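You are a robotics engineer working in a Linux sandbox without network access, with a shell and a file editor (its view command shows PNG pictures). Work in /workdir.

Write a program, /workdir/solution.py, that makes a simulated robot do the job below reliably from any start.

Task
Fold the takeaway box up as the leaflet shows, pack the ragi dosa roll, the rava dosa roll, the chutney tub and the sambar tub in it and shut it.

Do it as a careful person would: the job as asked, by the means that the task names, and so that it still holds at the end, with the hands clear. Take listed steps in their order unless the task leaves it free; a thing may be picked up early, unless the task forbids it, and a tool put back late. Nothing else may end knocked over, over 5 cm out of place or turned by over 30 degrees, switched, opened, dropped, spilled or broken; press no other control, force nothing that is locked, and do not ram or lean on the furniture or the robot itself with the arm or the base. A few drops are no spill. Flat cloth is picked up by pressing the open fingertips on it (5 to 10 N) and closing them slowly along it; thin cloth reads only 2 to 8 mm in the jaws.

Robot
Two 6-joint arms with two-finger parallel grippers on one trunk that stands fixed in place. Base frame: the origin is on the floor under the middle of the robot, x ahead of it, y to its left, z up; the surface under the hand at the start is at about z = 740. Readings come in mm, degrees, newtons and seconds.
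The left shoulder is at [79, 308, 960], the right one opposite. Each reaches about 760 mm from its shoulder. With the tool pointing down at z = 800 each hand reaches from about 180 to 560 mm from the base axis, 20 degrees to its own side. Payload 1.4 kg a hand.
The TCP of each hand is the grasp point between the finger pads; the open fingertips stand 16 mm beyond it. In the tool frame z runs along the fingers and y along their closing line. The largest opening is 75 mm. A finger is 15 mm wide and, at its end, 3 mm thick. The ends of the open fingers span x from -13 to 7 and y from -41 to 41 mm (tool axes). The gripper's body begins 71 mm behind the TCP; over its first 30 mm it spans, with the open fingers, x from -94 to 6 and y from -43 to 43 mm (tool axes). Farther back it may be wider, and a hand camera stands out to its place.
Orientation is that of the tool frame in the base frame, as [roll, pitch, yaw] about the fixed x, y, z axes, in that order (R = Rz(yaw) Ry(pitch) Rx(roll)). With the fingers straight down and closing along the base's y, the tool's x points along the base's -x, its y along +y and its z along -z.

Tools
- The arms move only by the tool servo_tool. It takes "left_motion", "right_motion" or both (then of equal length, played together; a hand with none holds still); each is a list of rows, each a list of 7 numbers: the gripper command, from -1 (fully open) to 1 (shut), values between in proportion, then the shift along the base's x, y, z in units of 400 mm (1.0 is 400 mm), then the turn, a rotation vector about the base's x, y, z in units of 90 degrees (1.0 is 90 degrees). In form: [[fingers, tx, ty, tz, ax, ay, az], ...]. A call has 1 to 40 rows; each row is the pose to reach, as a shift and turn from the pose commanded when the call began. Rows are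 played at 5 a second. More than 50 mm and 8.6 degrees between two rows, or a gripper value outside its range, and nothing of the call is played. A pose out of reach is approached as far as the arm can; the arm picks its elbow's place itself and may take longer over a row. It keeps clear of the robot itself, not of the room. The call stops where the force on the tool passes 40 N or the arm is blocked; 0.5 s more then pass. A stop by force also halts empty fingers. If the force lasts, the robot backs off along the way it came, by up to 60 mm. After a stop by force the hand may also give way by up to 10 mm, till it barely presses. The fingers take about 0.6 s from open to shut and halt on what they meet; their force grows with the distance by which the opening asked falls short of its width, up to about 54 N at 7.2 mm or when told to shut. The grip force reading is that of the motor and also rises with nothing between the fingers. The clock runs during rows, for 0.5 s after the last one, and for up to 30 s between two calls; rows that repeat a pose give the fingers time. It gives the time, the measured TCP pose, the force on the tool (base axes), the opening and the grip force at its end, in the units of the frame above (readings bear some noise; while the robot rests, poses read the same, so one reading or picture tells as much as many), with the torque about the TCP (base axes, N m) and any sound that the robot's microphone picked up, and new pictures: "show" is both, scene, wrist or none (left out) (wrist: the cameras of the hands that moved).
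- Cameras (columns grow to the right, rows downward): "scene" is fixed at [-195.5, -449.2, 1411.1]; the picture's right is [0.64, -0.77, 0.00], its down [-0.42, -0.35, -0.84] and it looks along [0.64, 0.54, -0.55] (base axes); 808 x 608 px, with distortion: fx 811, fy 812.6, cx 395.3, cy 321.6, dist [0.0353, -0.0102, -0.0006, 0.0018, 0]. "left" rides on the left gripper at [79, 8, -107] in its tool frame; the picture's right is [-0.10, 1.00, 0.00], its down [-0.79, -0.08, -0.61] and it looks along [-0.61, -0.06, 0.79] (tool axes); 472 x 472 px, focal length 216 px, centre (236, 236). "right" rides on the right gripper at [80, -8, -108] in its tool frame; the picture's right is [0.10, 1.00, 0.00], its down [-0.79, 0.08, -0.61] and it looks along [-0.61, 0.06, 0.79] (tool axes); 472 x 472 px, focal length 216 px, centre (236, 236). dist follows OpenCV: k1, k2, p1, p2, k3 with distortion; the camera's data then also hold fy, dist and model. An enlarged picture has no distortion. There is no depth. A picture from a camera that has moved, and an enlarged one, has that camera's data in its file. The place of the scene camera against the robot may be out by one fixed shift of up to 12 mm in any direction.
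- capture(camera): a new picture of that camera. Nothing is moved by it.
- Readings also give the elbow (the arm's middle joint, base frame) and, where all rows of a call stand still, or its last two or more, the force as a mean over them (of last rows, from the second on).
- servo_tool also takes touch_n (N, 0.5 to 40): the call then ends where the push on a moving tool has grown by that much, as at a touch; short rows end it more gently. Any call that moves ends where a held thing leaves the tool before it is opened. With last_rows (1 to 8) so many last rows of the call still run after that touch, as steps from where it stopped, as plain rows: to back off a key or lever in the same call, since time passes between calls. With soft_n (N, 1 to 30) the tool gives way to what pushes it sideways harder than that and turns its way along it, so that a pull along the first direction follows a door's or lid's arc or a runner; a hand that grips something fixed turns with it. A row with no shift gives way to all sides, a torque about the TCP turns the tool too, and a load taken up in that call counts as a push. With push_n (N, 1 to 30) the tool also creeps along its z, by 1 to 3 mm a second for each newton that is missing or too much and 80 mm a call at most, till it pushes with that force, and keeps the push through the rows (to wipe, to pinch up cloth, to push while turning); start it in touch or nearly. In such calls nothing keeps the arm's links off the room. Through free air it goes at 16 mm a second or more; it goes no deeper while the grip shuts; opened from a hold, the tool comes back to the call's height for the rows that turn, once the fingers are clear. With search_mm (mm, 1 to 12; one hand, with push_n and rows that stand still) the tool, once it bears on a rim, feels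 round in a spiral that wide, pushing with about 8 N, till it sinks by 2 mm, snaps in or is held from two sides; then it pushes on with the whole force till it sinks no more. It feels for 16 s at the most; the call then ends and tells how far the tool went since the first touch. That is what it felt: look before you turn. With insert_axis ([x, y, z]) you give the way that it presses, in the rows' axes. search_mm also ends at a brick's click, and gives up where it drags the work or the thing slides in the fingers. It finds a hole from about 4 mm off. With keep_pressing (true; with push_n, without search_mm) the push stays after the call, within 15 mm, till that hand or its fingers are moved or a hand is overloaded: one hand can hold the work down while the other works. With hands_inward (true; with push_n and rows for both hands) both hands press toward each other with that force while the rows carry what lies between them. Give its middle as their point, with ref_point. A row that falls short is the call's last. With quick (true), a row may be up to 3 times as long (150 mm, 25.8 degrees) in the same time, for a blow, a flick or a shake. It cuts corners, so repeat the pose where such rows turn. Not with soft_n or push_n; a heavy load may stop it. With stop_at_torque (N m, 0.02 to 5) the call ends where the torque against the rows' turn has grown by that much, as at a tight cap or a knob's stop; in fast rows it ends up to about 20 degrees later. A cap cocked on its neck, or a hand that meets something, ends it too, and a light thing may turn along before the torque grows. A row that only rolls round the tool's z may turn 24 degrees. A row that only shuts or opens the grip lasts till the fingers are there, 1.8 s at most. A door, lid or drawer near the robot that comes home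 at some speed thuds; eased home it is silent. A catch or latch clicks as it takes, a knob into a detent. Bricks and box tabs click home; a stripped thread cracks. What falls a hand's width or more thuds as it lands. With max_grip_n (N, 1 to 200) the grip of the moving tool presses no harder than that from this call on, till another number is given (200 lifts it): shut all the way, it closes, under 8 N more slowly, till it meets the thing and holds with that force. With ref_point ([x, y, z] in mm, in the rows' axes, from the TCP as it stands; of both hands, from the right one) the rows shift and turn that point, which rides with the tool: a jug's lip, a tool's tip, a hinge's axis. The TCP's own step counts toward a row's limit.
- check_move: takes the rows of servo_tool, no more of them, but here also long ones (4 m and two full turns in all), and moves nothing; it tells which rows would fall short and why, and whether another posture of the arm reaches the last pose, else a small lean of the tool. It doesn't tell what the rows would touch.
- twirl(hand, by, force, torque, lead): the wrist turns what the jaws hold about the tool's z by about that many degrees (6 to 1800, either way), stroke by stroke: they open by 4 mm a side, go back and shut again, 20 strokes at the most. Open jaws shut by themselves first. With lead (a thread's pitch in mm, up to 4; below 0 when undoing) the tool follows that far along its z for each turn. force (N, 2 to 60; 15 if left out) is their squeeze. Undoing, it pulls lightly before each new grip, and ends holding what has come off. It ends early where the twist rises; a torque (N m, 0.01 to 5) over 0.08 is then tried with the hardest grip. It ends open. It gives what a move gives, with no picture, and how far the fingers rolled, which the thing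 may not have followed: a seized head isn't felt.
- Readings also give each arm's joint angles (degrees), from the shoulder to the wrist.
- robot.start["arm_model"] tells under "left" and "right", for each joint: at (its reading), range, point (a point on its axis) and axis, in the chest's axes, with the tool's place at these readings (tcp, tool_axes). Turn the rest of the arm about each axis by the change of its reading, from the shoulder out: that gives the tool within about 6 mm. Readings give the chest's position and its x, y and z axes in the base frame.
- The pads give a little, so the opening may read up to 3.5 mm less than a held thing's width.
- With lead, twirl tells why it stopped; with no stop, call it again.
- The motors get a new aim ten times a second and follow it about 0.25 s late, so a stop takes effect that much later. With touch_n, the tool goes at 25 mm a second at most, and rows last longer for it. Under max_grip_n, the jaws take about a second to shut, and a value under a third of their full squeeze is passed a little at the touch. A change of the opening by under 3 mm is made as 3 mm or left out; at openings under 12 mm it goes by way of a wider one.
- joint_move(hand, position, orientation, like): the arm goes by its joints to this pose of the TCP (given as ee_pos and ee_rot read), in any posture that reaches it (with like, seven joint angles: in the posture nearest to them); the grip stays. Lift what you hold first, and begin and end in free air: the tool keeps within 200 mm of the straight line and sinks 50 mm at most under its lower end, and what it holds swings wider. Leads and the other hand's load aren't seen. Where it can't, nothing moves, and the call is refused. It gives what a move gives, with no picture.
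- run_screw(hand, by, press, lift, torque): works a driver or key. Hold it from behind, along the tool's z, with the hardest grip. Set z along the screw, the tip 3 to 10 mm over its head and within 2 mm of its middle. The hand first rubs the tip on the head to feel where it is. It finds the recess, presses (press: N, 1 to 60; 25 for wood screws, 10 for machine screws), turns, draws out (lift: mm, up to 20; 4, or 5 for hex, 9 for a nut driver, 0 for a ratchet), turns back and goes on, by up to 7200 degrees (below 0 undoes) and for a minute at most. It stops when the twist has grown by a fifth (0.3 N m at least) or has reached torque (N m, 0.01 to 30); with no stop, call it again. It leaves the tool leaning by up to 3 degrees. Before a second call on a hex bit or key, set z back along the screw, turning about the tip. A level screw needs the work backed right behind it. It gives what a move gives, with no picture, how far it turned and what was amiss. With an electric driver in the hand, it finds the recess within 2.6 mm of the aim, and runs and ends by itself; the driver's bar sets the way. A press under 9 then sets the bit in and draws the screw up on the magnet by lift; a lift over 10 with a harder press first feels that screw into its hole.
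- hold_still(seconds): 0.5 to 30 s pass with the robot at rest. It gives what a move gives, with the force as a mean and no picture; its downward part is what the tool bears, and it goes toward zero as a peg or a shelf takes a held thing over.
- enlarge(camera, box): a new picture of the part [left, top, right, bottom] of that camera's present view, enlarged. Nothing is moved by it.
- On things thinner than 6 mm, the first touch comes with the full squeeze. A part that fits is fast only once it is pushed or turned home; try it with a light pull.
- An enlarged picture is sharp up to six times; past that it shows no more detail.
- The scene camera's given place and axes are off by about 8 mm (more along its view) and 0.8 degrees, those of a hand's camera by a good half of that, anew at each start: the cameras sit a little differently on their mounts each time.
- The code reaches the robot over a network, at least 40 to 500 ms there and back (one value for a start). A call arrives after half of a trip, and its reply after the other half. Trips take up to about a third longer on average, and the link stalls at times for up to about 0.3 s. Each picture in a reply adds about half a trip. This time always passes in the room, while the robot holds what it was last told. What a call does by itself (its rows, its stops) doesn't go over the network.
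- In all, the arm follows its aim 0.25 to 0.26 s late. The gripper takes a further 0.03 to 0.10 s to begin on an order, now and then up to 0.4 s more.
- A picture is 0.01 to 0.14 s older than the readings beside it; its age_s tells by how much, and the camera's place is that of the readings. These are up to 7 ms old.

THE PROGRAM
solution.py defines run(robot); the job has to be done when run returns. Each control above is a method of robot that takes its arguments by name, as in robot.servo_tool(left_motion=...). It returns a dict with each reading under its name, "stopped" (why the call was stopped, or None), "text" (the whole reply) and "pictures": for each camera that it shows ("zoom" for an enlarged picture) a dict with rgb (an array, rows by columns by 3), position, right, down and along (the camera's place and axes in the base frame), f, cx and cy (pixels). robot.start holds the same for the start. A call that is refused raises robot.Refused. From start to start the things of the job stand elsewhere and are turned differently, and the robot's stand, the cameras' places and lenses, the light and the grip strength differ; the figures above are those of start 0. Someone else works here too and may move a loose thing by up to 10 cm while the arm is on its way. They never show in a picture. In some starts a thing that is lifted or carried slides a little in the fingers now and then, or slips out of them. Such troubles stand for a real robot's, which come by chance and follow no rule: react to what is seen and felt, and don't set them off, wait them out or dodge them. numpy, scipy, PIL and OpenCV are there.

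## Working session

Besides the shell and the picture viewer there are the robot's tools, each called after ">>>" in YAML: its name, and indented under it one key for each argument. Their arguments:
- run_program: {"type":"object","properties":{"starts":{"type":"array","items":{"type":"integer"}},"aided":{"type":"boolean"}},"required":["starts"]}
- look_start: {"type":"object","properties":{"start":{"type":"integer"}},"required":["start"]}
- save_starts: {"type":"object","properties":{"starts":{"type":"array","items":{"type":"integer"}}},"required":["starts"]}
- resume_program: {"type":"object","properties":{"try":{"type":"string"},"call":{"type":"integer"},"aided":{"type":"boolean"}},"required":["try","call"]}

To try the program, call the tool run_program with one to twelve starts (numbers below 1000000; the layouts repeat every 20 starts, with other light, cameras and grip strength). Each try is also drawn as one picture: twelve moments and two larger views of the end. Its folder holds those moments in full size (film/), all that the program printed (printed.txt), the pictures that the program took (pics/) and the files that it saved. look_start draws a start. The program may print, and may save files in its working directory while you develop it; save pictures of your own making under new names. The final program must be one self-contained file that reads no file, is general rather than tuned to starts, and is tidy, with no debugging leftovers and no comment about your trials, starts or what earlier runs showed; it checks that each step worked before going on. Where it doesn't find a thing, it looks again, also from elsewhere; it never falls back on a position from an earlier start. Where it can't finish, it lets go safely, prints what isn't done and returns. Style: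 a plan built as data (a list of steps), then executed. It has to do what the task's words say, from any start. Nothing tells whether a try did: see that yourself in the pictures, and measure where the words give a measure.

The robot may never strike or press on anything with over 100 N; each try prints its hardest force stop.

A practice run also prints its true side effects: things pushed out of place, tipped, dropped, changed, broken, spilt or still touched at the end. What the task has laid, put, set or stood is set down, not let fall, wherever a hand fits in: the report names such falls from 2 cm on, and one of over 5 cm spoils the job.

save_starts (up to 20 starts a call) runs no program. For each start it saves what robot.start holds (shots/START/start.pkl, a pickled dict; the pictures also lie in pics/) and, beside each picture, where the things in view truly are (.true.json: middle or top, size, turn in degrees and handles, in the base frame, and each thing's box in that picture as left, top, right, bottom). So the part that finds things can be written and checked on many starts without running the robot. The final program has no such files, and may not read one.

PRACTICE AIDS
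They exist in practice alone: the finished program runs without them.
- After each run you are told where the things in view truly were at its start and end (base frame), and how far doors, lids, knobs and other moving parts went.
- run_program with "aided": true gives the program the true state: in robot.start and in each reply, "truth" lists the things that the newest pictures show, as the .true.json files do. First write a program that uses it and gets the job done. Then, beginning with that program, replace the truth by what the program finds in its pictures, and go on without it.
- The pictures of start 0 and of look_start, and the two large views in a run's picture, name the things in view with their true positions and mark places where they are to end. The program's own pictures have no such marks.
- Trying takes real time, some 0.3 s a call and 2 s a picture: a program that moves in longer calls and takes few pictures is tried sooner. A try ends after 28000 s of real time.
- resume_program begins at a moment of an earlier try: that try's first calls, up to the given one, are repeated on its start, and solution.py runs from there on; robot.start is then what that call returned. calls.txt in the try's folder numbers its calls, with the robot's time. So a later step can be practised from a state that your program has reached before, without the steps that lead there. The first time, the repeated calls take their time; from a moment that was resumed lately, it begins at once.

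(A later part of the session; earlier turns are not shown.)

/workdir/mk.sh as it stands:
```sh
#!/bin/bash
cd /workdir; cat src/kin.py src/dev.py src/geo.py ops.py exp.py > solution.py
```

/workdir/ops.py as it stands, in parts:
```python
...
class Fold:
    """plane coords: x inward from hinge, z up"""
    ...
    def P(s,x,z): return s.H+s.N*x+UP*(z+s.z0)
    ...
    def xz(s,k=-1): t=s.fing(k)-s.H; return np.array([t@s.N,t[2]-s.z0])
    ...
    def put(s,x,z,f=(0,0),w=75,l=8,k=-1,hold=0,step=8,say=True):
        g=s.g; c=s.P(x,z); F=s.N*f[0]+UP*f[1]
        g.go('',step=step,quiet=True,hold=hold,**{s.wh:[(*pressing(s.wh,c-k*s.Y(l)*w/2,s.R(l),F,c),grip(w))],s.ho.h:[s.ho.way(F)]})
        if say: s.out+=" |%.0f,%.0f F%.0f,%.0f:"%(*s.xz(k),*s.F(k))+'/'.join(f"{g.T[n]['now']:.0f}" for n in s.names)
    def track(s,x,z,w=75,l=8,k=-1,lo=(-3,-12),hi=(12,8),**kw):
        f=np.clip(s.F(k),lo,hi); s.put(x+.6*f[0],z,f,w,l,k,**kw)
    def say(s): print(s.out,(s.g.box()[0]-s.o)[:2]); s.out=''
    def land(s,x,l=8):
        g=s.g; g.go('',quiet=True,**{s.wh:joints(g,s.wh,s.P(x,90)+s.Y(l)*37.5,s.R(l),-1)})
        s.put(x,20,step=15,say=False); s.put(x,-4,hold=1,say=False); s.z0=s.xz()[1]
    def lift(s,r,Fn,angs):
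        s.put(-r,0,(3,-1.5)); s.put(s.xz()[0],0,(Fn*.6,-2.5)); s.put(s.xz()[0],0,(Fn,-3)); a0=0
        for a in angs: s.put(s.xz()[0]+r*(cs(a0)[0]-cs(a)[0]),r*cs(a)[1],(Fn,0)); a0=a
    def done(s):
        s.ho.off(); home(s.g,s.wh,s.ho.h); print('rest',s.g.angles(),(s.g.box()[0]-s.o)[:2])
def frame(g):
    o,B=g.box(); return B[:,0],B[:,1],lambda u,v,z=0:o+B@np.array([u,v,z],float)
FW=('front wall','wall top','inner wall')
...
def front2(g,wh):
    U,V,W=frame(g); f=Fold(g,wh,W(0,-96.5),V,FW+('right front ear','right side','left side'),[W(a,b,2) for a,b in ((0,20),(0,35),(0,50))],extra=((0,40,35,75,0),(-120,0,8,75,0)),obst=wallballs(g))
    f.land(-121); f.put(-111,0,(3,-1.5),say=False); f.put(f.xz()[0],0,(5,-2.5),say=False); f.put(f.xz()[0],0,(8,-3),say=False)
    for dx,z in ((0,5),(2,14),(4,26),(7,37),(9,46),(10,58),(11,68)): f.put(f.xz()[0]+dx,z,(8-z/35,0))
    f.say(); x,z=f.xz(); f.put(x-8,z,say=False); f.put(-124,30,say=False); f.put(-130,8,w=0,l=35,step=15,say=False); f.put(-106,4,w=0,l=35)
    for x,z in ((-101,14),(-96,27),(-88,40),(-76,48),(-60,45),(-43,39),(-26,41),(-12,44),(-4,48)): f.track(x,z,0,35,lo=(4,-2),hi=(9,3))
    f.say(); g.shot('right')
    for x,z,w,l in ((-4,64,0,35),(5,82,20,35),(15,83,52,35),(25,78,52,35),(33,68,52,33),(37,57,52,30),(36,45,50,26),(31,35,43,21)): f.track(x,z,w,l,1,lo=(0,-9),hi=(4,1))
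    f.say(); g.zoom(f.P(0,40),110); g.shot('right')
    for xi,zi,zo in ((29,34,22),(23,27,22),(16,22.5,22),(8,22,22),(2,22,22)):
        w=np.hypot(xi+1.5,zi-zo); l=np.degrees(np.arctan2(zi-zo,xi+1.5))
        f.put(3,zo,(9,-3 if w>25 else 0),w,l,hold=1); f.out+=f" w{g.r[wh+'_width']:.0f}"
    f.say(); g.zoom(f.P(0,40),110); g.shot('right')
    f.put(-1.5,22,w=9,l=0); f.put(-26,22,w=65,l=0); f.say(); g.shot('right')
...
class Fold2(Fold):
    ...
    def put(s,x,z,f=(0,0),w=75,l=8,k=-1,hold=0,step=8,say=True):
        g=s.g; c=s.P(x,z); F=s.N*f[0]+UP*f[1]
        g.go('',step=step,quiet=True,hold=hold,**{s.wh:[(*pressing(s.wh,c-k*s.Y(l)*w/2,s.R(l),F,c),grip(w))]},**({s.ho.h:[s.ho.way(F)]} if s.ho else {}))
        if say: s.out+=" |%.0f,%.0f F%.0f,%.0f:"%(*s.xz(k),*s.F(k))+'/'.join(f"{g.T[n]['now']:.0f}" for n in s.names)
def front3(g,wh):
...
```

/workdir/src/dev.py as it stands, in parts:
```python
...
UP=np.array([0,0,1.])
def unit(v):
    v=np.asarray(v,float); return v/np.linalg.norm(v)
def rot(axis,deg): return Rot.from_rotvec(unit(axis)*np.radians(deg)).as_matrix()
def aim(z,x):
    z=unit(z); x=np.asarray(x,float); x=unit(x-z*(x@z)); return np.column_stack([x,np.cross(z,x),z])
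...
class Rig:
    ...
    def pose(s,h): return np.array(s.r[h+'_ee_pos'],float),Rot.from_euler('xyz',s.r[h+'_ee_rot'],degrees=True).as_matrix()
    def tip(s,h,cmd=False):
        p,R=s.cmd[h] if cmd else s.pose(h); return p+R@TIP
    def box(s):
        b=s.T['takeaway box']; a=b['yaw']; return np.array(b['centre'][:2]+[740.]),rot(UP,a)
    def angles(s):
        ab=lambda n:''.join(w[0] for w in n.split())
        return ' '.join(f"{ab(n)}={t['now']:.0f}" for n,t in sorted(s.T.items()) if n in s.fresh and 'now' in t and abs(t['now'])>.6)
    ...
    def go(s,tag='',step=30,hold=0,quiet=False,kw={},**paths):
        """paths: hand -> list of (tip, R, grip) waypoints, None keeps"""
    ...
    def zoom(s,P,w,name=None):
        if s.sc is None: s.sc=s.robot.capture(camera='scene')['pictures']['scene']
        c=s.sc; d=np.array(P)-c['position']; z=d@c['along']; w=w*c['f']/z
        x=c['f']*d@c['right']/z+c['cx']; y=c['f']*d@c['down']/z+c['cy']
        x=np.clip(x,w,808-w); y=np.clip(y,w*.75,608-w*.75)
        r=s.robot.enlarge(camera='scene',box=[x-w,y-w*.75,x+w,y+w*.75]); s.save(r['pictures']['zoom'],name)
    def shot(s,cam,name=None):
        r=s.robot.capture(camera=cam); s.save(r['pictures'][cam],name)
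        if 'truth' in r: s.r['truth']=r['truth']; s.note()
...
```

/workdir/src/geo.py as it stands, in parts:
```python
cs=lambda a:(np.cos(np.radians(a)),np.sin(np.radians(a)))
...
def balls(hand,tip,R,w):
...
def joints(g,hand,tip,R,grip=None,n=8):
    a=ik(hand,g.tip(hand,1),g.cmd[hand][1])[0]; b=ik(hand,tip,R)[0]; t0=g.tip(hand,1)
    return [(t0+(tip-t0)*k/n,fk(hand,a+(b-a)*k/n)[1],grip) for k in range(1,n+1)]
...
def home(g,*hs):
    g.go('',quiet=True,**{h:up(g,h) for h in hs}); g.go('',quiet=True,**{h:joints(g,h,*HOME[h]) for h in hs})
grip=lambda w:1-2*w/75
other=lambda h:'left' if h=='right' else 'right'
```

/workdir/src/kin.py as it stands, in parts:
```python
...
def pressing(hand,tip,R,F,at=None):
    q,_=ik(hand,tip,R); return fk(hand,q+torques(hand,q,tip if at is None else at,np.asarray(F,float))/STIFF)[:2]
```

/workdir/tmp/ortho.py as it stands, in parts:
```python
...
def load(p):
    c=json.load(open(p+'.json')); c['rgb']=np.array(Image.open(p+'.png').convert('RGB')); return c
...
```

>>> resume_program:
  try: "042_start5"
  call: 233
  aided: true

```text
start 5: the program ran to its end; ended at 533 s after 13 calls; force stops 1, the hardest at 43 N; side effects: dosa box is still touched; dosa box front is still touched; dosa box roll is still touched; dosa box inner is still touched; picture: runs/043_start5/film.png
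truly, at the start (base frame, mm): takeaway box middle [407.0, 28.0, 741.0], turned 161.0 degrees; ragi dosa roll middle [550.0, -489.0, 756.0], turned -71.0 degrees; takeaway box inside top [406.0, 26.0, 743.0], turned 161.0 degrees; rava dosa roll middle [568.0, -547.0, 756.0], turned -74.0 degrees; chutney tub middle [325.0, 354.0, 754.0], turned 168.0 degrees; sambar tub middle [636.0, 238.0, 754.0], turned 30.0 degrees; takeaway box lid middle [328.0, -200.0, 741.0], turned to 0.0 degrees (shut 90.0, open 0.0); takeaway box lid flap middle [290.0, -308.0, 741.0], turned to 0.0 degrees (shut 90.0, open 0.0); takeaway box left lid wing middle [428.0, -239.0, 741.0], turned to 0.0 degrees (shut 90.0, open 0.0); takeaway box right lid wing middle [224.0, -168.0, 741.0], turned to 0.0 degrees (shut 90.0, open 0.0); takeaway box back wall middle [366.0, -89.0, 741.0], turned to -0.0 degrees (shut 90.0, open 0.0); takeaway box left back ear middle [478.0, -127.0, 742.0], turned to 0.0 degrees (shut 90.0, open 0.0); takeaway box right back ear middle [255.0, -50.0, 742.0], turned to 0.0 degrees (shut 90.0, open 0.0); takeaway box right front ear middle [335.0, 182.0, 741.0], turned to 0.0 degrees (shut 90.0, open 0.0); takeaway box left side middle [518.0, -11.0, 741.0], turned to -0.0 degrees (shut 90.0, open 0.0); takeaway box right side middle [295.0, 66.0, 741.0], turned to -0.0 degrees (shut 90.0, open 0.0)
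truly, at the end (base frame, mm): takeaway box middle [388.0, 17.0, 756.0], turned 179.0 degrees; ragi dosa roll middle [550.0, -489.0, 756.0], turned -71.0 degrees; takeaway box inside top [388.0, 15.0, 757.0], turned 179.0 degrees; rava dosa roll middle [568.0, -547.0, 756.0], turned -74.0 degrees; chutney tub middle [325.0, 354.0, 754.0], turned 168.0 degrees; sambar tub middle [636.0, 238.0, 754.0], turned 30.0 degrees; takeaway box front wall middle [389.0, 119.0, 796.0], turned to 66.4 degrees (shut 90.0, open 0.0); takeaway box wall top middle [389.0, 126.0, 825.0], turned to 10.1 degrees (shut 90.0, open 0.0); takeaway box inner wall middle [389.0, 101.0, 834.0], turned to 81.4 degrees (shut 90.0, open 0.0); takeaway box left front ear middle [451.0, 105.0, 796.0], turned to 88.2 degrees (shut 90.0, open 0.0); takeaway box right front ear middle [327.0, 107.0, 796.0], turned to 88.3 degrees (shut 90.0, open 0.0); takeaway box right side middle [296.0, 14.0, 782.0], turned to 90.1 degrees (shut 90.0, open 0.0); takeaway box left side middle [479.0, 12.0, 782.0], turned to 89.7 degrees (shut 90.0, open 0.0); takeaway box right back ear middle [324.0, -81.0, 768.0], turned to 85.2 degrees (shut 90.0, open 0.0); takeaway box left back ear middle [449.0, -84.0, 768.0], turned to 82.4 degrees (shut 90.0, open 0.0); takeaway box back wall middle [386.0, -105.0, 741.0], turned to 8.5 degrees (shut 90.0, open 0.0)
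truly, parts that move: takeaway box lid turns from 90 (shut) to 0 (open) degrees: 0 at the start, -0.2 to 0 on the way, -0.2 at the end; takeaway box lid flap turns from 90 (shut) to 0 (open) degrees: 0 at the start, 0 to 0 on the way, 0 at the end; takeaway box left lid wing turns from 90 (shut) to 0 (open) degrees: 0 at the start, 0 to 0 on the way, 0 at the end; takeaway box right lid wing turns from 90 (shut) to 0 (open) degrees: 0 at the start, 0 to 0 on the way, 0 at the end; takeaway box back wall turns from 90 (shut) to 0 (open) degrees: -0 at the start, -1.2 to 8.5 on the way, 8.5 at the end; takeaway box left back ear turns from 90 (shut) to 0 (open) degrees: 0 at the start, 0 to 82.7 on the way, 82.4 at the end; takeaway box right back ear turns from 90 (shut) to 0 (open) degrees: 0 at the start, 0 to 85.4 on the way, 85.2 at the end; takeaway box right front ear turns from 90 (shut) to 0 (open) degrees: 0 at the start, 0 to 97 on the way, 88.3 at the end
margin 84
 |-15,22 F1,0:86/79/54 |-16,8 F1,-1:71/57/39 |-16,7 F4,1:70/24/78 w48 g37 |-18,6 F3,2:68/22/81 w48 g56 |-19,5 F3,3:66/22/82 w48 g56 |-21,5 F2,3:65/22/82 w48 g56 |-22,5 F2,3:64/23/82 w48 g56 |-23,5 F1,4:63/24/82 w48 g56 |-25,4 F-0,6:61/25/82 w48 g55 [0. 1.]
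  !!  532 stopped in row 8 (right hand): the force on the tool passed its limit at 43 N (t
 |-21,5 F2,4:64/23/82 |-12,38 F0,0:66/10/81 [-1.  3.]
```

```bash
cd /workdir
python3 - <<'EOF'
s=open('ops.py').read()
i=s.rindex("    for xi,zi,zo in ((29,34,22)")
s=s[:i]+'''    for w,l,z in ((36,14,22),(31,4,22),(30,0,16),(30,0,11),(30,0,11)):
        f.track(-1.5,z,w,l,lo=(7,-22),hi=(9,-4),hold=1); f.out+=f" w{g.r[wh+'_width']:.0f}"
    f.say(); g.shot('right')
    for w in (22,14,0,0): f.put(-1.5,f.xz()[1],(8,-3),w=w,l=0,hold=2); f.out+=f" w{g.r[wh+'_width']:.0f} g{g.r[wh+'_finger_force']:.0f}"
    f.say(); g.shot('right')
    f.put(-1.5,f.xz()[1],(5,0),w=20,l=0,hold=3); f.say(); g.shot('right')
'''
s=s.replace("f.say(); g.zoom(f.P(0,40),110); g.shot('right')\n    for w,l,z","f.say()\n    for w,l,z")
open('ops.py','w').write(s)
EOF
cat > exp.py <<'EOF'
def run(robot):
    g=Rig(robot); home(g,'left','right')
    front3(g,'left')
EOF
./mk.sh
```

```text
(no output)
```

>>> resume_program:
  try: "039_start5"
  call: 186
  aided: true

```text
start 5: the program ran to its end; ended at 516 s after 47 calls; force stops 0; side effects: dosa box is still touched; dosa box front is still touched; picture: runs/044_start5/film.png
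truly, at the start (base frame, mm): takeaway box middle [407.0, 28.0, 741.0], turned 161.0 degrees; ragi dosa roll middle [550.0, -489.0, 756.0], turned -71.0 degrees; takeaway box inside top [406.0, 26.0, 743.0], turned 161.0 degrees; rava dosa roll middle [568.0, -547.0, 756.0], turned -74.0 degrees; chutney tub middle [325.0, 354.0, 754.0], turned 168.0 degrees; sambar tub middle [636.0, 238.0, 754.0], turned 30.0 degrees; takeaway box lid middle [328.0, -200.0, 741.0], turned to 0.0 degrees (shut 90.0, open 0.0); takeaway box lid flap middle [290.0, -308.0, 741.0], turned to 0.0 degrees (shut 90.0, open 0.0); takeaway box left lid wing middle [428.0, -239.0, 741.0], turned to 0.0 degrees (shut 90.0, open 0.0); takeaway box right lid wing middle [224.0, -168.0, 741.0], turned to 0.0 degrees (shut 90.0, open 0.0); takeaway box back wall middle [366.0, -89.0, 741.0], turned to -0.0 degrees (shut 90.0, open 0.0); takeaway box left back ear middle [478.0, -127.0, 742.0], turned to 0.0 degrees (shut 90.0, open 0.0); takeaway box right back ear middle [255.0, -50.0, 742.0], turned to 0.0 degrees (shut 90.0, open 0.0); takeaway box right front ear middle [335.0, 182.0, 741.0], turned to 0.0 degrees (shut 90.0, open 0.0); takeaway box left side middle [518.0, -11.0, 741.0], turned to -0.0 degrees (shut 90.0, open 0.0); takeaway box right side middle [295.0, 66.0, 741.0], turned to -0.0 degrees (shut 90.0, open 0.0)
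truly, at the end (base frame, mm): takeaway box middle [389.0, 15.0, 741.0], turned 180.0 degrees; ragi dosa roll middle [550.0, -489.0, 756.0], turned -71.0 degrees; takeaway box inside top [389.0, 13.0, 743.0], turned 180.0 degrees; rava dosa roll middle [568.0, -547.0, 756.0], turned -74.0 degrees; chutney tub middle [325.0, 354.0, 754.0], turned 168.0 degrees; sambar tub middle [636.0, 238.0, 754.0], turned 30.0 degrees; takeaway box inner wall middle [389.0, 105.0, 770.0], turned to 102.1 degrees (shut 90.0, open 0.0); takeaway box front wall middle [389.0, 112.0, 768.0], turned to 89.6 degrees (shut 90.0, open 0.0); takeaway box wall top middle [389.0, 108.0, 795.0], turned to 76.9 degrees (shut 90.0, open 0.0); takeaway box left front ear middle [452.0, 108.0, 769.0], turned to 89.6 degrees (shut 90.0, open 0.0); takeaway box right front ear middle [327.0, 109.0, 769.0], turned to 89.6 degrees (shut 90.0, open 0.0); takeaway box right side middle [297.0, 16.0, 768.0], turned to 88.6 degrees (shut 90.0, open 0.0); takeaway box left side middle [481.0, 14.0, 768.0], turned to 88.6 degrees (shut 90.0, open 0.0); takeaway box right back ear middle [325.0, -80.0, 769.0], turned to 85.1 degrees (shut 90.0, open 0.0); takeaway box left back ear middle [451.0, -83.0, 769.0], turned to 82.3 degrees (shut 90.0, open 0.0); takeaway box back wall middle [388.0, -108.0, 741.0], turned to 0.1 degrees (shut 90.0, open 0.0)
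truly, parts that move: takeaway box lid turns from 90 (shut) to 0 (open) degrees: 0 at the start, -0.2 to 0 on the way, -0.2 at the end; takeaway box lid flap turns from 90 (shut) to 0 (open) degrees: 0 at the start, 0 to 0 on the way, 0 at the end; takeaway box left lid wing turns from 90 (shut) to 0 (open) degrees: 0 at the start, 0 to 0 on the way, 0 at the end; takeaway box right lid wing turns from 90 (shut) to 0 (open) degrees: 0 at the start, 0 to 0 on the way, 0 at the end; takeaway box back wall turns from 90 (shut) to 0 (open) degrees: -0 at the start, -1.2 to 2.5 on the way, 0.1 at the end; takeaway box left back ear turns from 90 (shut) to 0 (open) degrees: 0 at the start, 0 to 82.7 on the way, 82.3 at the end; takeaway box right back ear turns from 90 (shut) to 0 (open) degrees: 0 at the start, 0 to 85.4 on the way, 85.1 at the end; takeaway box right front ear turns from 90 (shut) to 0 (open) degrees: 0 at the start, 0 to 96.9 on the way, 89.6 at the end
margin 72
lift t=457 r:[296.2  55.8 791.3] e[-0.8 -0.8 -2.7] F[ 1.  3. -2.] w2 box[393  28 755],-179,3 lbe=83 lfe=80 ls=88 rbe=85 rfe=86 rs=87
[391.0, 210.0, 761.0] [392.0, 151.0, 759.0]
 |-135,-1 F1,-2:0/-0/-0/86/91/88 |-100,4 F0,-0:0/-0/-0/86/87/88 |-93,8 F0,1:3/1/1/86/87/88 |-87,16 F1,0:6/3/3/86/87/88 [  2. -11.]
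 |-75,22 F4,-0:12/10/9/86/88/88 |-56,24 F4,-1:12/24/14/86/88/88 |-48,22 F9,-3:12/28/16/86/88/88 |-35,27 F10,-2:27/23/11/86/88/88 |-17,39 F4,-0:52/11/6/86/88/85 |-14,41 F4,-0:56/11/6/86/88/85 |-6,44 F3,1:65/11/6/87/88/84 |-2,47 F3,2:70/11/6/88/88/84 [  1. -12.]
 |-3,62 F1,3:74/11/6/88/88/84 |5,81 F1,2:80/13/6/89/88/84 |16,85 F2,-1:86/15/8/89/88/84 |26,80 F4,-3:90/21/11/90/88/84 |37,71 F4,-5:91/45/17/96/88/84 |42,61 F5,-8:91/71/17/97/87/86 |45,48 F-0,-7:91/87/25/94/89/89 |38,40 F-2,-9:89/98/34/91/90/90 [  1. -12.]
  !!  501 stopped in row 2 (left hand): the held thing left the tool; the commanded pose i
 |16,22 F2,-5:89/97/37/90/90/90 w36 |15,23 F0,0:89/97/50/90/90/90 w29 |16,18 F3,-6:89/97/56/90/90/90 w29 |16,11 F3,-5:89/97/59/90/90/90 w29 |17,11 F3,-5:89/97/59/90/90/90 w29 [  1. -12.]
  !!  508 stopped in row 3 (left hand): the held thing left the tool; the commanded pose i
 |15,12 F0,0:89/87/77/90/90/90 w22 g15 |16,12 F2,-1:89/73/99/90/90/90 w15 g11 |13,12 F2,-1:90/73/108/90/89/88 w9 g58 |13,12 F2,-1:90/73/108/90/89/88 w9 g58 [  1. -10.]
 |14,12 F0,1:90/76/102/90/89/89 [  1. -10.]
```

```bash
cd /workdir && tail -1 runs/044_start5/calls.txt
python3 -c "
import pickle,numpy as np
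L=pickle.load(open('runs/044_start5/log.pkl','rb'))
print(set(k for _,_,r in L for k in r))
for tag,cmd,r in L[-6:]: print({k:v for k,v in r.items() if not k.startswith(('left','right','chest','truth'))})
"
cat > exp.py <<'EOF'
def run(robot):
    g=Rig(robot); wh='left'
    U,V,W=frame(g); f=Fold2(g,wh,W(0,-96.5),V,FW,((0,22,0,20,0),)); f.A=f.A*np.sign(g.pose(wh)[1][:,0]@f.A)
    f.put(-6,14,w=30,l=0); f.put(-6,75,w=30,l=0);  f.put(3,75,w=0,l=0); f.put(3,56,w=0,l=0)
    for F in (5,12,20,26):
        f.put(3,f.xz()[1],(0,-F),w=0,l=0,hold=2); print([l for l in g.r['text'].split('\n') if not l.startswith(('left_','right_','chest','truth','t:'))][:4])
    f.put(3,80,w=0,l=0); f.say()
    g.go('',quiet=True,right=[(g.tip('right')+UP*40,)]); home(g,'left','right'); g.zoom(W(0,0,30),200); g.shot('left'); print(g.angles())
EOF
./mk.sh
```

```text
233 515.8 s capture
{'left_finger_force', 't', 'right_wrist_force', 'chest position', "right joints allow a turn about the tool's z of", 'right_elbow', 'stopped in row 3 (left hand)', 'stops so far', 'right_width', 'right_finger_force', "left joints allow a turn about the tool's z of", 'stopped in row 2 (left hand)', 'right_joint angles', 'left_joint angles', 'chest axes', 'right_ee_rot', 'left_width', 'right_ee_pos', 'right_ft_torque', 'left_elbow', 'left_ee_pos', 'truth', 'left_mean force', 'left_wrist_force', 'left_ft_torque', 'left_ee_rot', 'right_mean force', 'stopped'}
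{'stopped': None, 't': 505.5, 'stops so far': '1, the hardest at 42 N'}
{'stopped': 'stopped in row 3 (left hand): the held thing left the tool; the commanded pose is now the measured one', 't': 508.1, 'stops so far': '1, the hardest at 42 N', 'stopped in row 3 (left hand)': 'the held thing left the tool; the commanded pose is now the measured one'}
{'stopped': None, 't': 510.0, 'stops so far': '1, the hardest at 42 N'}
{'stopped': None, 't': 511.6, 'stops so far': '1, the hardest at 42 N'}
{'stopped': None, 't': 513.0, 'stops so far': '1, the hardest at 42 N'}
{'stopped': None, 't': 515.4, 'stops so far': '1, the hardest at 42 N'}
```

>>> resume_program:
  try: "044_start5"
  call: 233
  aided: true

```text
start 5: the program ran to its end; ended at 541 s after 15 calls; force stops 0; side effects: none; picture: runs/045_start5/film.png
truly, at the start (base frame, mm): takeaway box middle [407.0, 28.0, 741.0], turned 161.0 degrees; ragi dosa roll middle [550.0, -489.0, 756.0], turned -71.0 degrees; takeaway box inside top [406.0, 26.0, 743.0], turned 161.0 degrees; rava dosa roll middle [568.0, -547.0, 756.0], turned -74.0 degrees; chutney tub middle [325.0, 354.0, 754.0], turned 168.0 degrees; sambar tub middle [636.0, 238.0, 754.0], turned 30.0 degrees; takeaway box lid middle [328.0, -200.0, 741.0], turned to 0.0 degrees (shut 90.0, open 0.0); takeaway box lid flap middle [290.0, -308.0, 741.0], turned to 0.0 degrees (shut 90.0, open 0.0); takeaway box left lid wing middle [428.0, -239.0, 741.0], turned to 0.0 degrees (shut 90.0, open 0.0); takeaway box right lid wing middle [224.0, -168.0, 741.0], turned to 0.0 degrees (shut 90.0, open 0.0); takeaway box back wall middle [366.0, -89.0, 741.0], turned to -0.0 degrees (shut 90.0, open 0.0); takeaway box left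 back ear middle [478.0, -127.0, 742.0], turned to 0.0 degrees (shut 90.0, open 0.0); takeaway box right back ear middle [255.0, -50.0, 742.0], turned to 0.0 degrees (shut 90.0, open 0.0); takeaway box right front ear middle [335.0, 182.0, 741.0], turned to 0.0 degrees (shut 90.0, open 0.0); takeaway box left side middle [518.0, -11.0, 741.0], turned to -0.0 degrees (shut 90.0, open 0.0); takeaway box right side middle [295.0, 66.0, 741.0], turned to -0.0 degrees (shut 90.0, open 0.0)
truly, at the end (base frame, mm): takeaway box middle [387.0, 12.0, 741.0], turned 180.0 degrees; ragi dosa roll middle [550.0, -489.0, 756.0], turned -71.0 degrees; takeaway box inside top [387.0, 11.0, 743.0], turned 180.0 degrees; rava dosa roll middle [568.0, -547.0, 756.0], turned -74.0 degrees; chutney tub middle [325.0, 354.0, 754.0], turned 168.0 degrees; takeaway box lid flap middle [385.0, -342.0, 742.0], turned to 0.1 degrees (shut 90.0, open 0.0); takeaway box right lid wing middle [278.0, -232.0, 742.0], turned to 0.2 degrees (shut 90.0, open 0.0); takeaway box lid middle [386.0, -229.0, 742.0], turned to -0.0 degrees (shut 90.0, open 0.0); takeaway box left lid wing middle [494.0, -233.0, 742.0], turned to 0.1 degrees (shut 90.0, open 0.0); takeaway box wall top middle [387.0, 106.0, 795.0], turned to 87.6 degrees (shut 90.0, open 0.0); takeaway box front wall middle [387.0, 109.0, 768.0], turned to 89.5 degrees (shut 90.0, open 0.0); takeaway box back wall middle [386.0, -111.0, 742.0], turned to 0.0 degrees (shut 90.0, open 0.0); takeaway box right back ear middle [324.0, -83.0, 768.0], turned to 85.1 degrees (shut 90.0, open 0.0); takeaway box left back ear middle [449.0, -85.0, 768.0], turned to 82.3 degrees (shut 90.0, open 0.0); steel dosa platter middle [559.0, -518.0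, 744.0], turned -73.0 degrees; takeaway box right side middle [295.0, 13.0, 768.0], turned to 89.1 degrees (shut 90.0, open 0.0)
truly, parts that move: takeaway box lid turns from 90 (shut) to 0 (open) degrees: 0 at the start, -0.2 to 0 on the way, -0 at the end; takeaway box lid flap turns from 90 (shut) to 0 (open) degrees: 0 at the start, 0 to 0.1 on the way, 0.1 at the end; takeaway box left lid wing turns from 90 (shut) to 0 (open) degrees: 0 at the start, 0 to 0.1 on the way, 0.1 at the end; takeaway box right lid wing turns from 90 (shut) to 0 (open) degrees: 0 at the start, 0 to 0.2 on the way, 0.2 at the end; takeaway box back wall turns from 90 (shut) to 0 (open) degrees: -0 at the start, -1.2 to 2.5 on the way, 0 at the end; takeaway box left back ear turns from 90 (shut) to 0 (open) degrees: 0 at the start, 0 to 82.7 on the way, 82.3 at the end; takeaway box right back ear turns from 90 (shut) to 0 (open) degrees: 0 at the start, 0 to 85.4 on the way, 85.1 at the end; takeaway box right front ear turns from 90 (shut) to 0 (open) degrees: 0 at the start, 0 to 96.9 on the way, 89.6 at the end
margin 85
  ## heard: click, click
["left joints allow a turn about the tool's z of: [150.0, -90.0]", 'heard: click, click', 'stops so far: 1, the hardest at 42 N']
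["left joints allow a turn about the tool's z of: [70.0, -90.0]", 'stops so far: 1, the hardest at 42 N']
["left joints allow a turn about the tool's z of: [60.0, -90.0]", 'stops so far: 1, the hardest at 42 N']
["left joints allow a turn about the tool's z of: [60.0, -90.0]", 'stops so far: 1, the hardest at 42 N']
 |-4,14 F-1,-0:90/77/102 |-4,73 F-1,2:90/78/102 |6,74 F-1,1:90/78/101 |6,57 F-1,-2:90/78/101 |5,56 F-1,-3:90/81/98 |5,55 F-1,-10:90/81/98 |5,54 F-0,-18:90/83/96 |4,51 F-0,-22:90/87/92 |6,79 F-1,2:90/88/92 [0. 0.]
fw=90 iw=92 lbe=82 rbe=85 rfe=90 wt=88
```

```bash
cd /workdir && tail -1 runs/045_start5/calls.txt
cat >> ops.py <<'EOF'
def turn(P,R,H,A,a):
    Q=rot(A,a); return H+Q@(P-H),Q@R
def lidpose(g,a=None,b=None):
    U,V,W=frame(g); a=g.T['back wall']['now'] if a is None else a; b=g.T['lid']['now'] if b is None else b
    d=lambda t:V*cs(t)[0]+UP*cs(t)[1]
    return W(0,96.5,1.5)+53.1*d(a),d(a+b),d(a+b+90)
def gripfront(g,h):
    U,V,W=frame(g); p=W(0,-93.2,25)
    R=max((aim(-UP,c*U) for c in (1,-1)),key=lambda R:balls(h,p,R,30)[2])
    g.go('',quiet=True,**{h:joints(g,h,p+UP*60,R,grip(40))+[(p,)]}); g.go('',quiet=True,hold=3,**{h:[(p,R,1)]}); return p,R
def back(g,wh):
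    U,V,W=frame(g); hh=other(wh); p,R=gripfront(g,hh); H=W(0,-98,0)
    f=Fold2(g,wh,W(0,96.5),-V,('back wall','lid','lid flap'),((-300,5,55,0,0),(-160,160,55,0,2),(0,225,55,0,3),(100,190,40,0,3)))
    g.go('',quiet=True,**{wh:joints(g,wh,f.P(-305,60),f.R(55),1)}); f.put(-305,6,w=0,l=55,step=15,say=False)
    g.go('tilt',hold=1,**{hh:[turn(p,R,H,U,8)]}); print(g.T.get('lid flap',{}).get('centre'))
    f.put(-250,8,w=0,l=55,step=15); f.put(-235,40,w=0,l=55,step=15)
    g.go('',quiet=True,hold=1,**{hh:[(p,R),pressing(hh,p,R,-8*UP)]})
    for a in (20,35,50,65,80,90,100,110,120): f.put(-225*cs(a)[0]-2,225*cs(a)[1],w=0,l=55 if a<100 else 45,step=25); f.out+=f" t{g.T['takeaway box']['tilt']}"
    f.say(); g.zoom(f.P(0,100),250)
    for a in (100,80,65,50): f.put(-225*cs(a)[0]-2,225*cs(a)[1],w=0,l=55,step=25)
    f.put(-260,150,w=0,l=55,step=25); f.say(); g.zoom(f.P(0,100),250); g.shot(hh); print(g.angles())
EOF
cat > exp.py <<'EOF'
def run(robot):
    g=Rig(robot); g.shot('right'); g.shot('left'); back(g,'right')
EOF
./mk.sh
```

```text
248 540.3 s capture
```

>>> resume_program:
  try: "045_start5"
  call: 248
  aided: true

```text
start 5: the program ran to its end; ended at 586 s after 28 calls; force stops 0; side effects: dosa box front is still touched; dosa box inner is still touched; picture: runs/046_start5/film.png
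truly, at the start (base frame, mm): takeaway box middle [407.0, 28.0, 741.0], turned 161.0 degrees; ragi dosa roll middle [550.0, -489.0, 756.0], turned -71.0 degrees; takeaway box inside top [406.0, 26.0, 743.0], turned 161.0 degrees; rava dosa roll middle [568.0, -547.0, 756.0], turned -74.0 degrees; chutney tub middle [325.0, 354.0, 754.0], turned 168.0 degrees; sambar tub middle [636.0, 238.0, 754.0], turned 30.0 degrees; takeaway box lid middle [328.0, -200.0, 741.0], turned to 0.0 degrees (shut 90.0, open 0.0); takeaway box lid flap middle [290.0, -308.0, 741.0], turned to 0.0 degrees (shut 90.0, open 0.0); takeaway box left lid wing middle [428.0, -239.0, 741.0], turned to 0.0 degrees (shut 90.0, open 0.0); takeaway box right lid wing middle [224.0, -168.0, 741.0], turned to 0.0 degrees (shut 90.0, open 0.0); takeaway box back wall middle [366.0, -89.0, 741.0], turned to -0.0 degrees (shut 90.0, open 0.0); takeaway box left back ear middle [478.0, -127.0, 742.0], turned to 0.0 degrees (shut 90.0, open 0.0); takeaway box right back ear middle [255.0, -50.0, 742.0], turned to 0.0 degrees (shut 90.0, open 0.0); takeaway box right front ear middle [335.0, 182.0, 741.0], turned to 0.0 degrees (shut 90.0, open 0.0); takeaway box left side middle [518.0, -11.0, 741.0], turned to -0.0 degrees (shut 90.0, open 0.0); takeaway box right side middle [295.0, 66.0, 741.0], turned to -0.0 degrees (shut 90.0, open 0.0)
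truly, at the end (base frame, mm): takeaway box middle [387.0, 16.0, 741.0], turned 180.0 degrees; ragi dosa roll middle [550.0, -489.0, 756.0], turned -71.0 degrees; takeaway box inside top [387.0, 14.0, 743.0], turned 180.0 degrees; rava dosa roll middle [568.0, -547.0, 756.0], turned -74.0 degrees; chutney tub middle [325.0, 354.0, 754.0], turned 168.0 degrees; sambar tub middle [636.0, 238.0, 754.0], turned 30.0 degrees; takeaway box wall top middle [388.0, 109.0, 795.0], turned to 88.0 degrees (shut 90.0, open 0.0); takeaway box inner wall middle [388.0, 106.0, 769.0], turned to 92.6 degrees (shut 90.0, open 0.0); takeaway box front wall middle [388.0, 113.0, 768.0], turned to 89.6 degrees (shut 90.0, open 0.0); takeaway box right front ear middle [325.0, 110.0, 768.0], turned to 89.6 degrees (shut 90.0, open 0.0); takeaway box lid flap middle [386.0, -236.0, 928.0], turned to 1.3 degrees (shut 90.0, open 0.0); takeaway box left side middle [479.0, 16.0, 768.0], turned to 89.1 degrees (shut 90.0, open 0.0); takeaway box right side middle [296.0, 17.0, 768.0], turned to 89.1 degrees (shut 90.0, open 0.0); takeaway box lid middle [387.0, -179.0, 830.0], turned to 48.5 degrees (shut 90.0, open 0.0); takeaway box left lid wing middle [494.0, -181.0, 833.0], turned to 0.1 degrees (shut 90.0, open 0.0); takeaway box right lid wing middle [279.0, -180.0, 833.0], turned to 0.2 degrees (shut 90.0, open 0.0)
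truly, parts that move: takeaway box lid turns from 90 (shut) to 0 (open) degrees: 0 at the start, -1.5 to 103.9 on the way, 48.5 at the end; takeaway box lid flap turns from 90 (shut) to 0 (open) degrees: 0 at the start, 0 to 2.9 on the way, 1.3 at the end; takeaway box left lid wing turns from 90 (shut) to 0 (open) degrees: 0 at the start, 0 to 0.1 on the way, 0.1 at the end; takeaway box right lid wing turns from 90 (shut) to 0 (open) degrees: 0 at the start, 0 to 0.2 on the way, 0.2 at the end; takeaway box back wall turns from 90 (shut) to 0 (open) degrees: -0 at the start, -0 to 0.1 on the way, 0.1 at the end; takeaway box left back ear turns from 90 (shut) to 0 (open) degrees: 0 at the start, 0 to 83.7 on the way, 83.4 at the end; takeaway box right back ear turns from 90 (shut) to 0 (open) degrees: 0 at the start, 0 to 85.1 on the way, 84.9 at the end; takeaway box right front ear turns from 90 (shut) to 0 (open) degrees: 0 at the start, 0 to 89.6 on the way, 89.6 at the end
margin 14
tilt t=556 l:[386.9 107.7 766.5] e[-0.1 -1.   1. ] F[ 3. -2.  2.] w9 box[387  16 754],180,7 fw=90 lbe=82 ls=89 l=-2 rbe=85 rs=89 wt=88
[387.0, -337.0, 780.0]
 |-251,7 F1,-0:0/-1/0 |-237,38 F0,1:0/4/0 |-217,75 F3,-1:0/16/3 t0 |-188,125 F-1,2:0/21/3 t1 |-150,169 F2,0:0/27/1 t1 |-100,200 F1,1:0/43/1 t1 |-43,220 F2,-0:0/59/1 t1 |-3,225 F3,-1:0/70/1 t1 |36,223 F2,-2:0/82/1 t0 |73,211 F2,-1:0/92/1 t0 |109,194 F2,-1:0/103/1 t0 [0. 2.]
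  !!  583  right(row 5: joint 4 at its end (1 is at the shoulder); short by 
 |36,221 F1,0:0/93/1 |-42,221 F1,-0:0/75/1 |-98,204 F1,-1:0/62/1 |-147,173 F2,-1:0/49/1 |-238,154 F0,0:0/48/1 [0. 2.]
fw=90 iw=93 ls=89 l=48 lf=1 rbe=85 rfe=90 rs=89 wt=88
```

```bash
cd /workdir && tail -1 runs/046_start5/calls.txt
cat >> ops.py <<'EOF'
def lidpose(g):
    U,V,W=frame(g); t=g.T['lid']; H=np.array(t['pivot']); e=unit(np.array(t['centre'])-H); e=unit(e-U*(e@U)); return H,e,np.cross(U,e)
def lidang(g):
    U,V,W=frame(g); H,e,n=lidpose(g); d=H-W(0,96.5,1.5); a=np.degrees(np.arctan2(d[2],d@V)); return f"a{a:.0f} b{g.T['lid']['now']:.0f}"
def wing(g,wh,s,goal=160,r=30,dep=140):
    U,V,W=frame(g); H,e,n=lidpose(g); name=('right' if s>0 else 'left')+' lid wing'; H=H+s*87*U+e*dep
    D=lambda c:s*U*cs(c)[0]+n*cs(c)[1]
    opts=[]
    for k in (1,-1):
        ways=[(H+D(c)*(r+3*k),aim(-e,k*D(c)),1) for c in [*range(0,goal,10),goal]]
        m=[balls(wh,p,R,3)[2] for p,R,_ in ways]; opts.append((min(m),k,ways,np.round(m[::4])))
    print([(o[1],o[3]) for o in opts]); _,k,ways,_=max(opts,key=lambda o:o[0]); p0,R0,_=ways[0]
    g.go('',quiet=True,**{wh:joints(g,wh,p0+e*60,R0,grip(60))+[(p0,R0)]}); g.go('',quiet=True,hold=3,**{wh:[ways[0]]}); out=f"w{g.r[wh+'_width']:.0f}"
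    for i in range(0,len(ways),3):
        g.go('',quiet=True,step=12,**{wh:ways[i:i+3]}); out+=f" {g.T[name]['now']:.0f}({lidang(g)} y{g.T['takeaway box']['yaw']:.0f} w{g.r[wh+'_width']:.0f})"
    g.zoom(H,150)
    g.go('',quiet=True,**{wh:ways[:9:-1]}); p,R,_=ways[10]
    g.go('',quiet=True,step=12,hold=2,**{wh:[(p,R,grip(35)),(p+e*5,),(p+e*70,)]}); print(out,'rest',g.angles(),lidang(g))
EOF
cat > exp.py <<'EOF'
def run(robot):
    g=Rig(robot); g.shot('left'); g.shot('right'); print(lidang(g))
    wing(g,'right',1); wing(g,'right',-1); g.shot('right'); g.shot('left'); print(g.angles())
EOF
./mk.sh
```

```text
276 585.1 s capture
```

>>> resume_program:
  try: "046_start5"
  call: 276
  aided: true

```text
start 5: the program ran to its end; ended at 634 s after 27 calls; force stops 0; side effects: dosa box front is still touched; dosa box inner is still touched; picture: runs/047_start5/film.png
truly, at the start (base frame, mm): takeaway box middle [407.0, 28.0, 741.0], turned 161.0 degrees; ragi dosa roll middle [550.0, -489.0, 756.0], turned -71.0 degrees; takeaway box inside top [406.0, 26.0, 743.0], turned 161.0 degrees; rava dosa roll middle [568.0, -547.0, 756.0], turned -74.0 degrees; chutney tub middle [325.0, 354.0, 754.0], turned 168.0 degrees; sambar tub middle [636.0, 238.0, 754.0], turned 30.0 degrees; takeaway box lid middle [328.0, -200.0, 741.0], turned to 0.0 degrees (shut 90.0, open 0.0); takeaway box lid flap middle [290.0, -308.0, 741.0], turned to 0.0 degrees (shut 90.0, open 0.0); takeaway box left lid wing middle [428.0, -239.0, 741.0], turned to 0.0 degrees (shut 90.0, open 0.0); takeaway box right lid wing middle [224.0, -168.0, 741.0], turned to 0.0 degrees (shut 90.0, open 0.0); takeaway box back wall middle [366.0, -89.0, 741.0],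 turned to -0.0 degrees (shut 90.0, open 0.0); takeaway box left back ear middle [478.0, -127.0, 742.0], turned to 0.0 degrees (shut 90.0, open 0.0); takeaway box right back ear middle [255.0, -50.0, 742.0], turned to 0.0 degrees (shut 90.0, open 0.0); takeaway box right front ear middle [335.0, 182.0, 741.0], turned to 0.0 degrees (shut 90.0, open 0.0); takeaway box left side middle [518.0, -11.0, 741.0], turned to -0.0 degrees (shut 90.0, open 0.0); takeaway box right side middle [295.0, 66.0, 741.0], turned to -0.0 degrees (shut 90.0, open 0.0)
truly, at the end (base frame, mm): takeaway box middle [395.0, 20.0, 743.0], turned 178.0 degrees; ragi dosa roll middle [550.0, -489.0, 756.0], turned -71.0 degrees; takeaway box inside top [395.0, 18.0, 745.0], turned 178.0 degrees; rava dosa roll middle [568.0, -547.0, 756.0], turned -74.0 degrees; chutney tub middle [325.0, 354.0, 754.0], turned 168.0 degrees; sambar tub middle [636.0, 238.0, 754.0], turned 30.0 degrees; takeaway box inner wall middle [399.0, 109.0, 770.0], turned to 92.7 degrees (shut 90.0, open 0.0); takeaway box wall top middle [400.0, 112.0, 797.0], turned to 87.9 degrees (shut 90.0, open 0.0); takeaway box front wall middle [399.0, 116.0, 770.0], turned to 90.3 degrees (shut 90.0, open 0.0); takeaway box right front ear middle [337.0, 115.0, 772.0], turned to 89.8 degrees (shut 90.0, open 0.0); takeaway box lid flap middle [387.0, -287.0, 875.0], turned to -22.3 degrees (shut 90.0, open 0.0); takeaway box right side middle [304.0, 23.0, 772.0], turned to 89.2 degrees (shut 90.0, open 0.0); takeaway box left side middle [488.0, 16.0, 768.0], turned to 89.2 degrees (shut 90.0, open 0.0); takeaway box left lid wing middle [496.0, -205.0, 807.0], turned to 0.1 degrees (shut 90.0, open 0.0); takeaway box lid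 middle [389.0, -198.0, 807.0], turned to 39.0 degrees (shut 90.0, open 0.0); takeaway box right back ear middle [330.0, -74.0, 772.0], turned to 84.8 degrees (shut 90.0, open 0.0)
truly, parts that move: takeaway box lid turns from 90 (shut) to 0 (open) degrees: 0 at the start, -1.5 to 103.9 on the way, 39 at the end; takeaway box lid flap turns from 90 (shut) to 0 (open) degrees: 0 at the start, -46.5 to 2.9 on the way, -22.3 at the end; takeaway box left lid wing turns from 90 (shut) to 0 (open) degrees: 0 at the start, 0 to 0.1 on the way, 0.1 at the end; takeaway box right lid wing turns from 90 (shut) to 0 (open) degrees: 0 at the start, -1.5 to 111.3 on the way, 62.6 at the end; takeaway box back wall turns from 90 (shut) to 0 (open) degrees: -0 at the start, -2.2 to 30.9 on the way, 8 at the end; takeaway box left back ear turns from 90 (shut) to 0 (open) degrees: 0 at the start, 0 to 83.7 on the way, 82.7 at the end; takeaway box right back ear turns from 90 (shut) to 0 (open) degrees: 0 at the start, 0 to 85.1 on the way, 84.8 at the end; takeaway box right front ear turns from 90 (shut) to 0 (open) degrees: 0 at the start, 0 to 90 on the way, 89.8 at the end
a10 b48
[(1, array([ 49.,  77.,  74.,  -2., -85.])), (-1, array([-120.,  -13.,   73.,   79.,   76.]))]
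  !!  600 stopped in row 3 (right hand): the held thing left the tool; the commanded pose 
  !!  602  right(row 6: joint 6 at its end (1 is at the shoulder); short by 
  !!  603  right(row 1: joint 6 at its end (1 is at the shoulder); short by 
  !!  606  right(row 1: joint 6 at its end (1 is at the shoulder); short by 
w2 8(a-1 b61 y180 w2) 20(a3 b55 y177 w13) 50(a9 b45 y175 w31) 87(a6 b50 y178 w2) 110(a9 b43 y176 w2) 111(a9 b43 y176 w2) rest fw=90 iw=93 lbe=83 ls=89 l=41 lf=-22 rfe=90 rlw=63 rs=89 wt=88 a5 b41
[(1, array([-104.,  -22.,   59.,   61.,   60.])), (-1, array([ 37.,  44.,  58.,  -7., -99.]))]
  !!  613  right(row 15: joint 4 at its end (1 is at the shoulder); short by
  !!  625  right(row 3: joint 6 at its end (1 is at the shoulder); short by 
  !!  626  right(row 1: joint 6 at its end (1 is at the shoulder); short by 
  !!  628  right(row 1: joint 6 at its end (1 is at the shoulder); short by 
w0 0(a5 b39 y178 w0) 0(a5 b39 y178 w0) 0(a5 b39 y178 w0) 0(a5 b39 y178 w0) 0(a5 b39 y178 w0) 0(a5 b39 y178 w0) rest fw=90 iw=93 lbe=83 ls=89 l=39 lf=-22 rfe=90 rs=89 wt=88 a5 b39
fw=90 iw=93 ls=89 l=39 lf=-22 rbe=85 rfe=90 rs=89 wt=88
```

```bash
cd /workdir
cat >> ops.py <<'EOF'
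def crease(g,wh,H,N,L,name,spots,obst=None):
    f=Fold(g,wh,H,N,(name,),spots,dn=22,obst=obst); k=L/53; r=L-9
    f.land(-L-9); f.lift(L,13,(6,14,23,31)); f.say()
    x,z=f.xz(); f.put(x-4,z,say=False); f.put(-L-14,14,say=False); f.put(-L-13,2,say=False); f.put(-L+1,2,(5,0)); f.put(f.xz()[0],2,(13,0)); a0=10
    for a in (25,40): f.put(f.xz()[0]+L*(cs(a0)[0]-cs(a)[0]),L*cs(a)[1]-10*k,(13,0)); a0=a
    for a in (55,75,95,112,126): f.track(-r*cs(a)[0]-1.5,r*cs(a)[1],75 if a<80 else 40,lo=(0,-4),hi=(11,2))
    f.say()
    for x,z in ((36,33),(43,26),(46,18),(46,13),(46,13)): f.track(x*r/44,z*r/44,25,lo=(2,-20),hi=(4,0))
    f.say()
    for a in (150,125,105,88): f.put(-r*cs(a)[0]-3,r*cs(a)[1]+2,w=25,step=9,say=False)
    f.put(-12,r+2,w=45,say=False); f.put(-12,80,w=45,step=20,say=False); f.done()
def carry(g,h,goal,yaw):
    o,B=g.box(); y0=g.T['takeaway box']['yaw']; dy=(yaw-y0+180)%360-180; goal=np.array([*goal,740.]); p,R0=gripfront(g,h)
    at=lambda k:o+(goal-o)*k+rot(UP,dy*k)@(p-o); n=max(2,int(np.linalg.norm(at(1)-at(0))/12),int(abs(dy)/4))
    g.go('',quiet=True,step=12,hold=1,**{h:[(at(k/n)+UP*1,rot(UP,dy*k/n)@R0) for k in range(1,n+1)]})
    g.go('',quiet=True,step=15,hold=1,**{h:[(None,None,grip(35)),(at(1)+UP*3,),(at(1)+UP*60,)]}); home(g,h); print('carried',g.box()[0][:2],g.T['takeaway box']['yaw'],g.angles())
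def trayballs(g,wings=()):
    U,V,W=frame(g); P=[W(s*92,v,52) for s in (1,-1) for v in range(-90,91,15)]+[W(u,t*93,52) for t in (1,-1) for u in range(-90,91,15)]+[W(s*86,v,46) for s in wings for v in range(195,320,15)]
    return np.array(P),np.full(len(P),2.)
EOF
cat > exp.py <<'EOF'
def run(robot):
    g=Rig(robot); g.shot('right'); carry(g,'left',(385,120),180)
    U,V,W=frame(g); crease(g,'right',W(-87,265),U,46,'left lid wing',[W(a,b,2) for a,b in ((0,235),(0,220),(12,220),(0,205))],trayballs(g))
    U,V,W=frame(g); crease(g,'right',W(87,265),-U,46,'right lid wing',[W(a,b,2) for a,b in ((0,235),(0,220),(-12,220),(0,205))],trayballs(g,(-1,)))
    U,V,W=frame(g); crease(g,'right',W(0,332.8),-V,44,'lid flap',[W(a,b,2) for a,b in ((0,230),(0,215),(0,200))],trayballs(g,(1,-1)))
    g.shot('right'); print(g.angles())
EOF
./mk.sh
```

```text
(no output)
```

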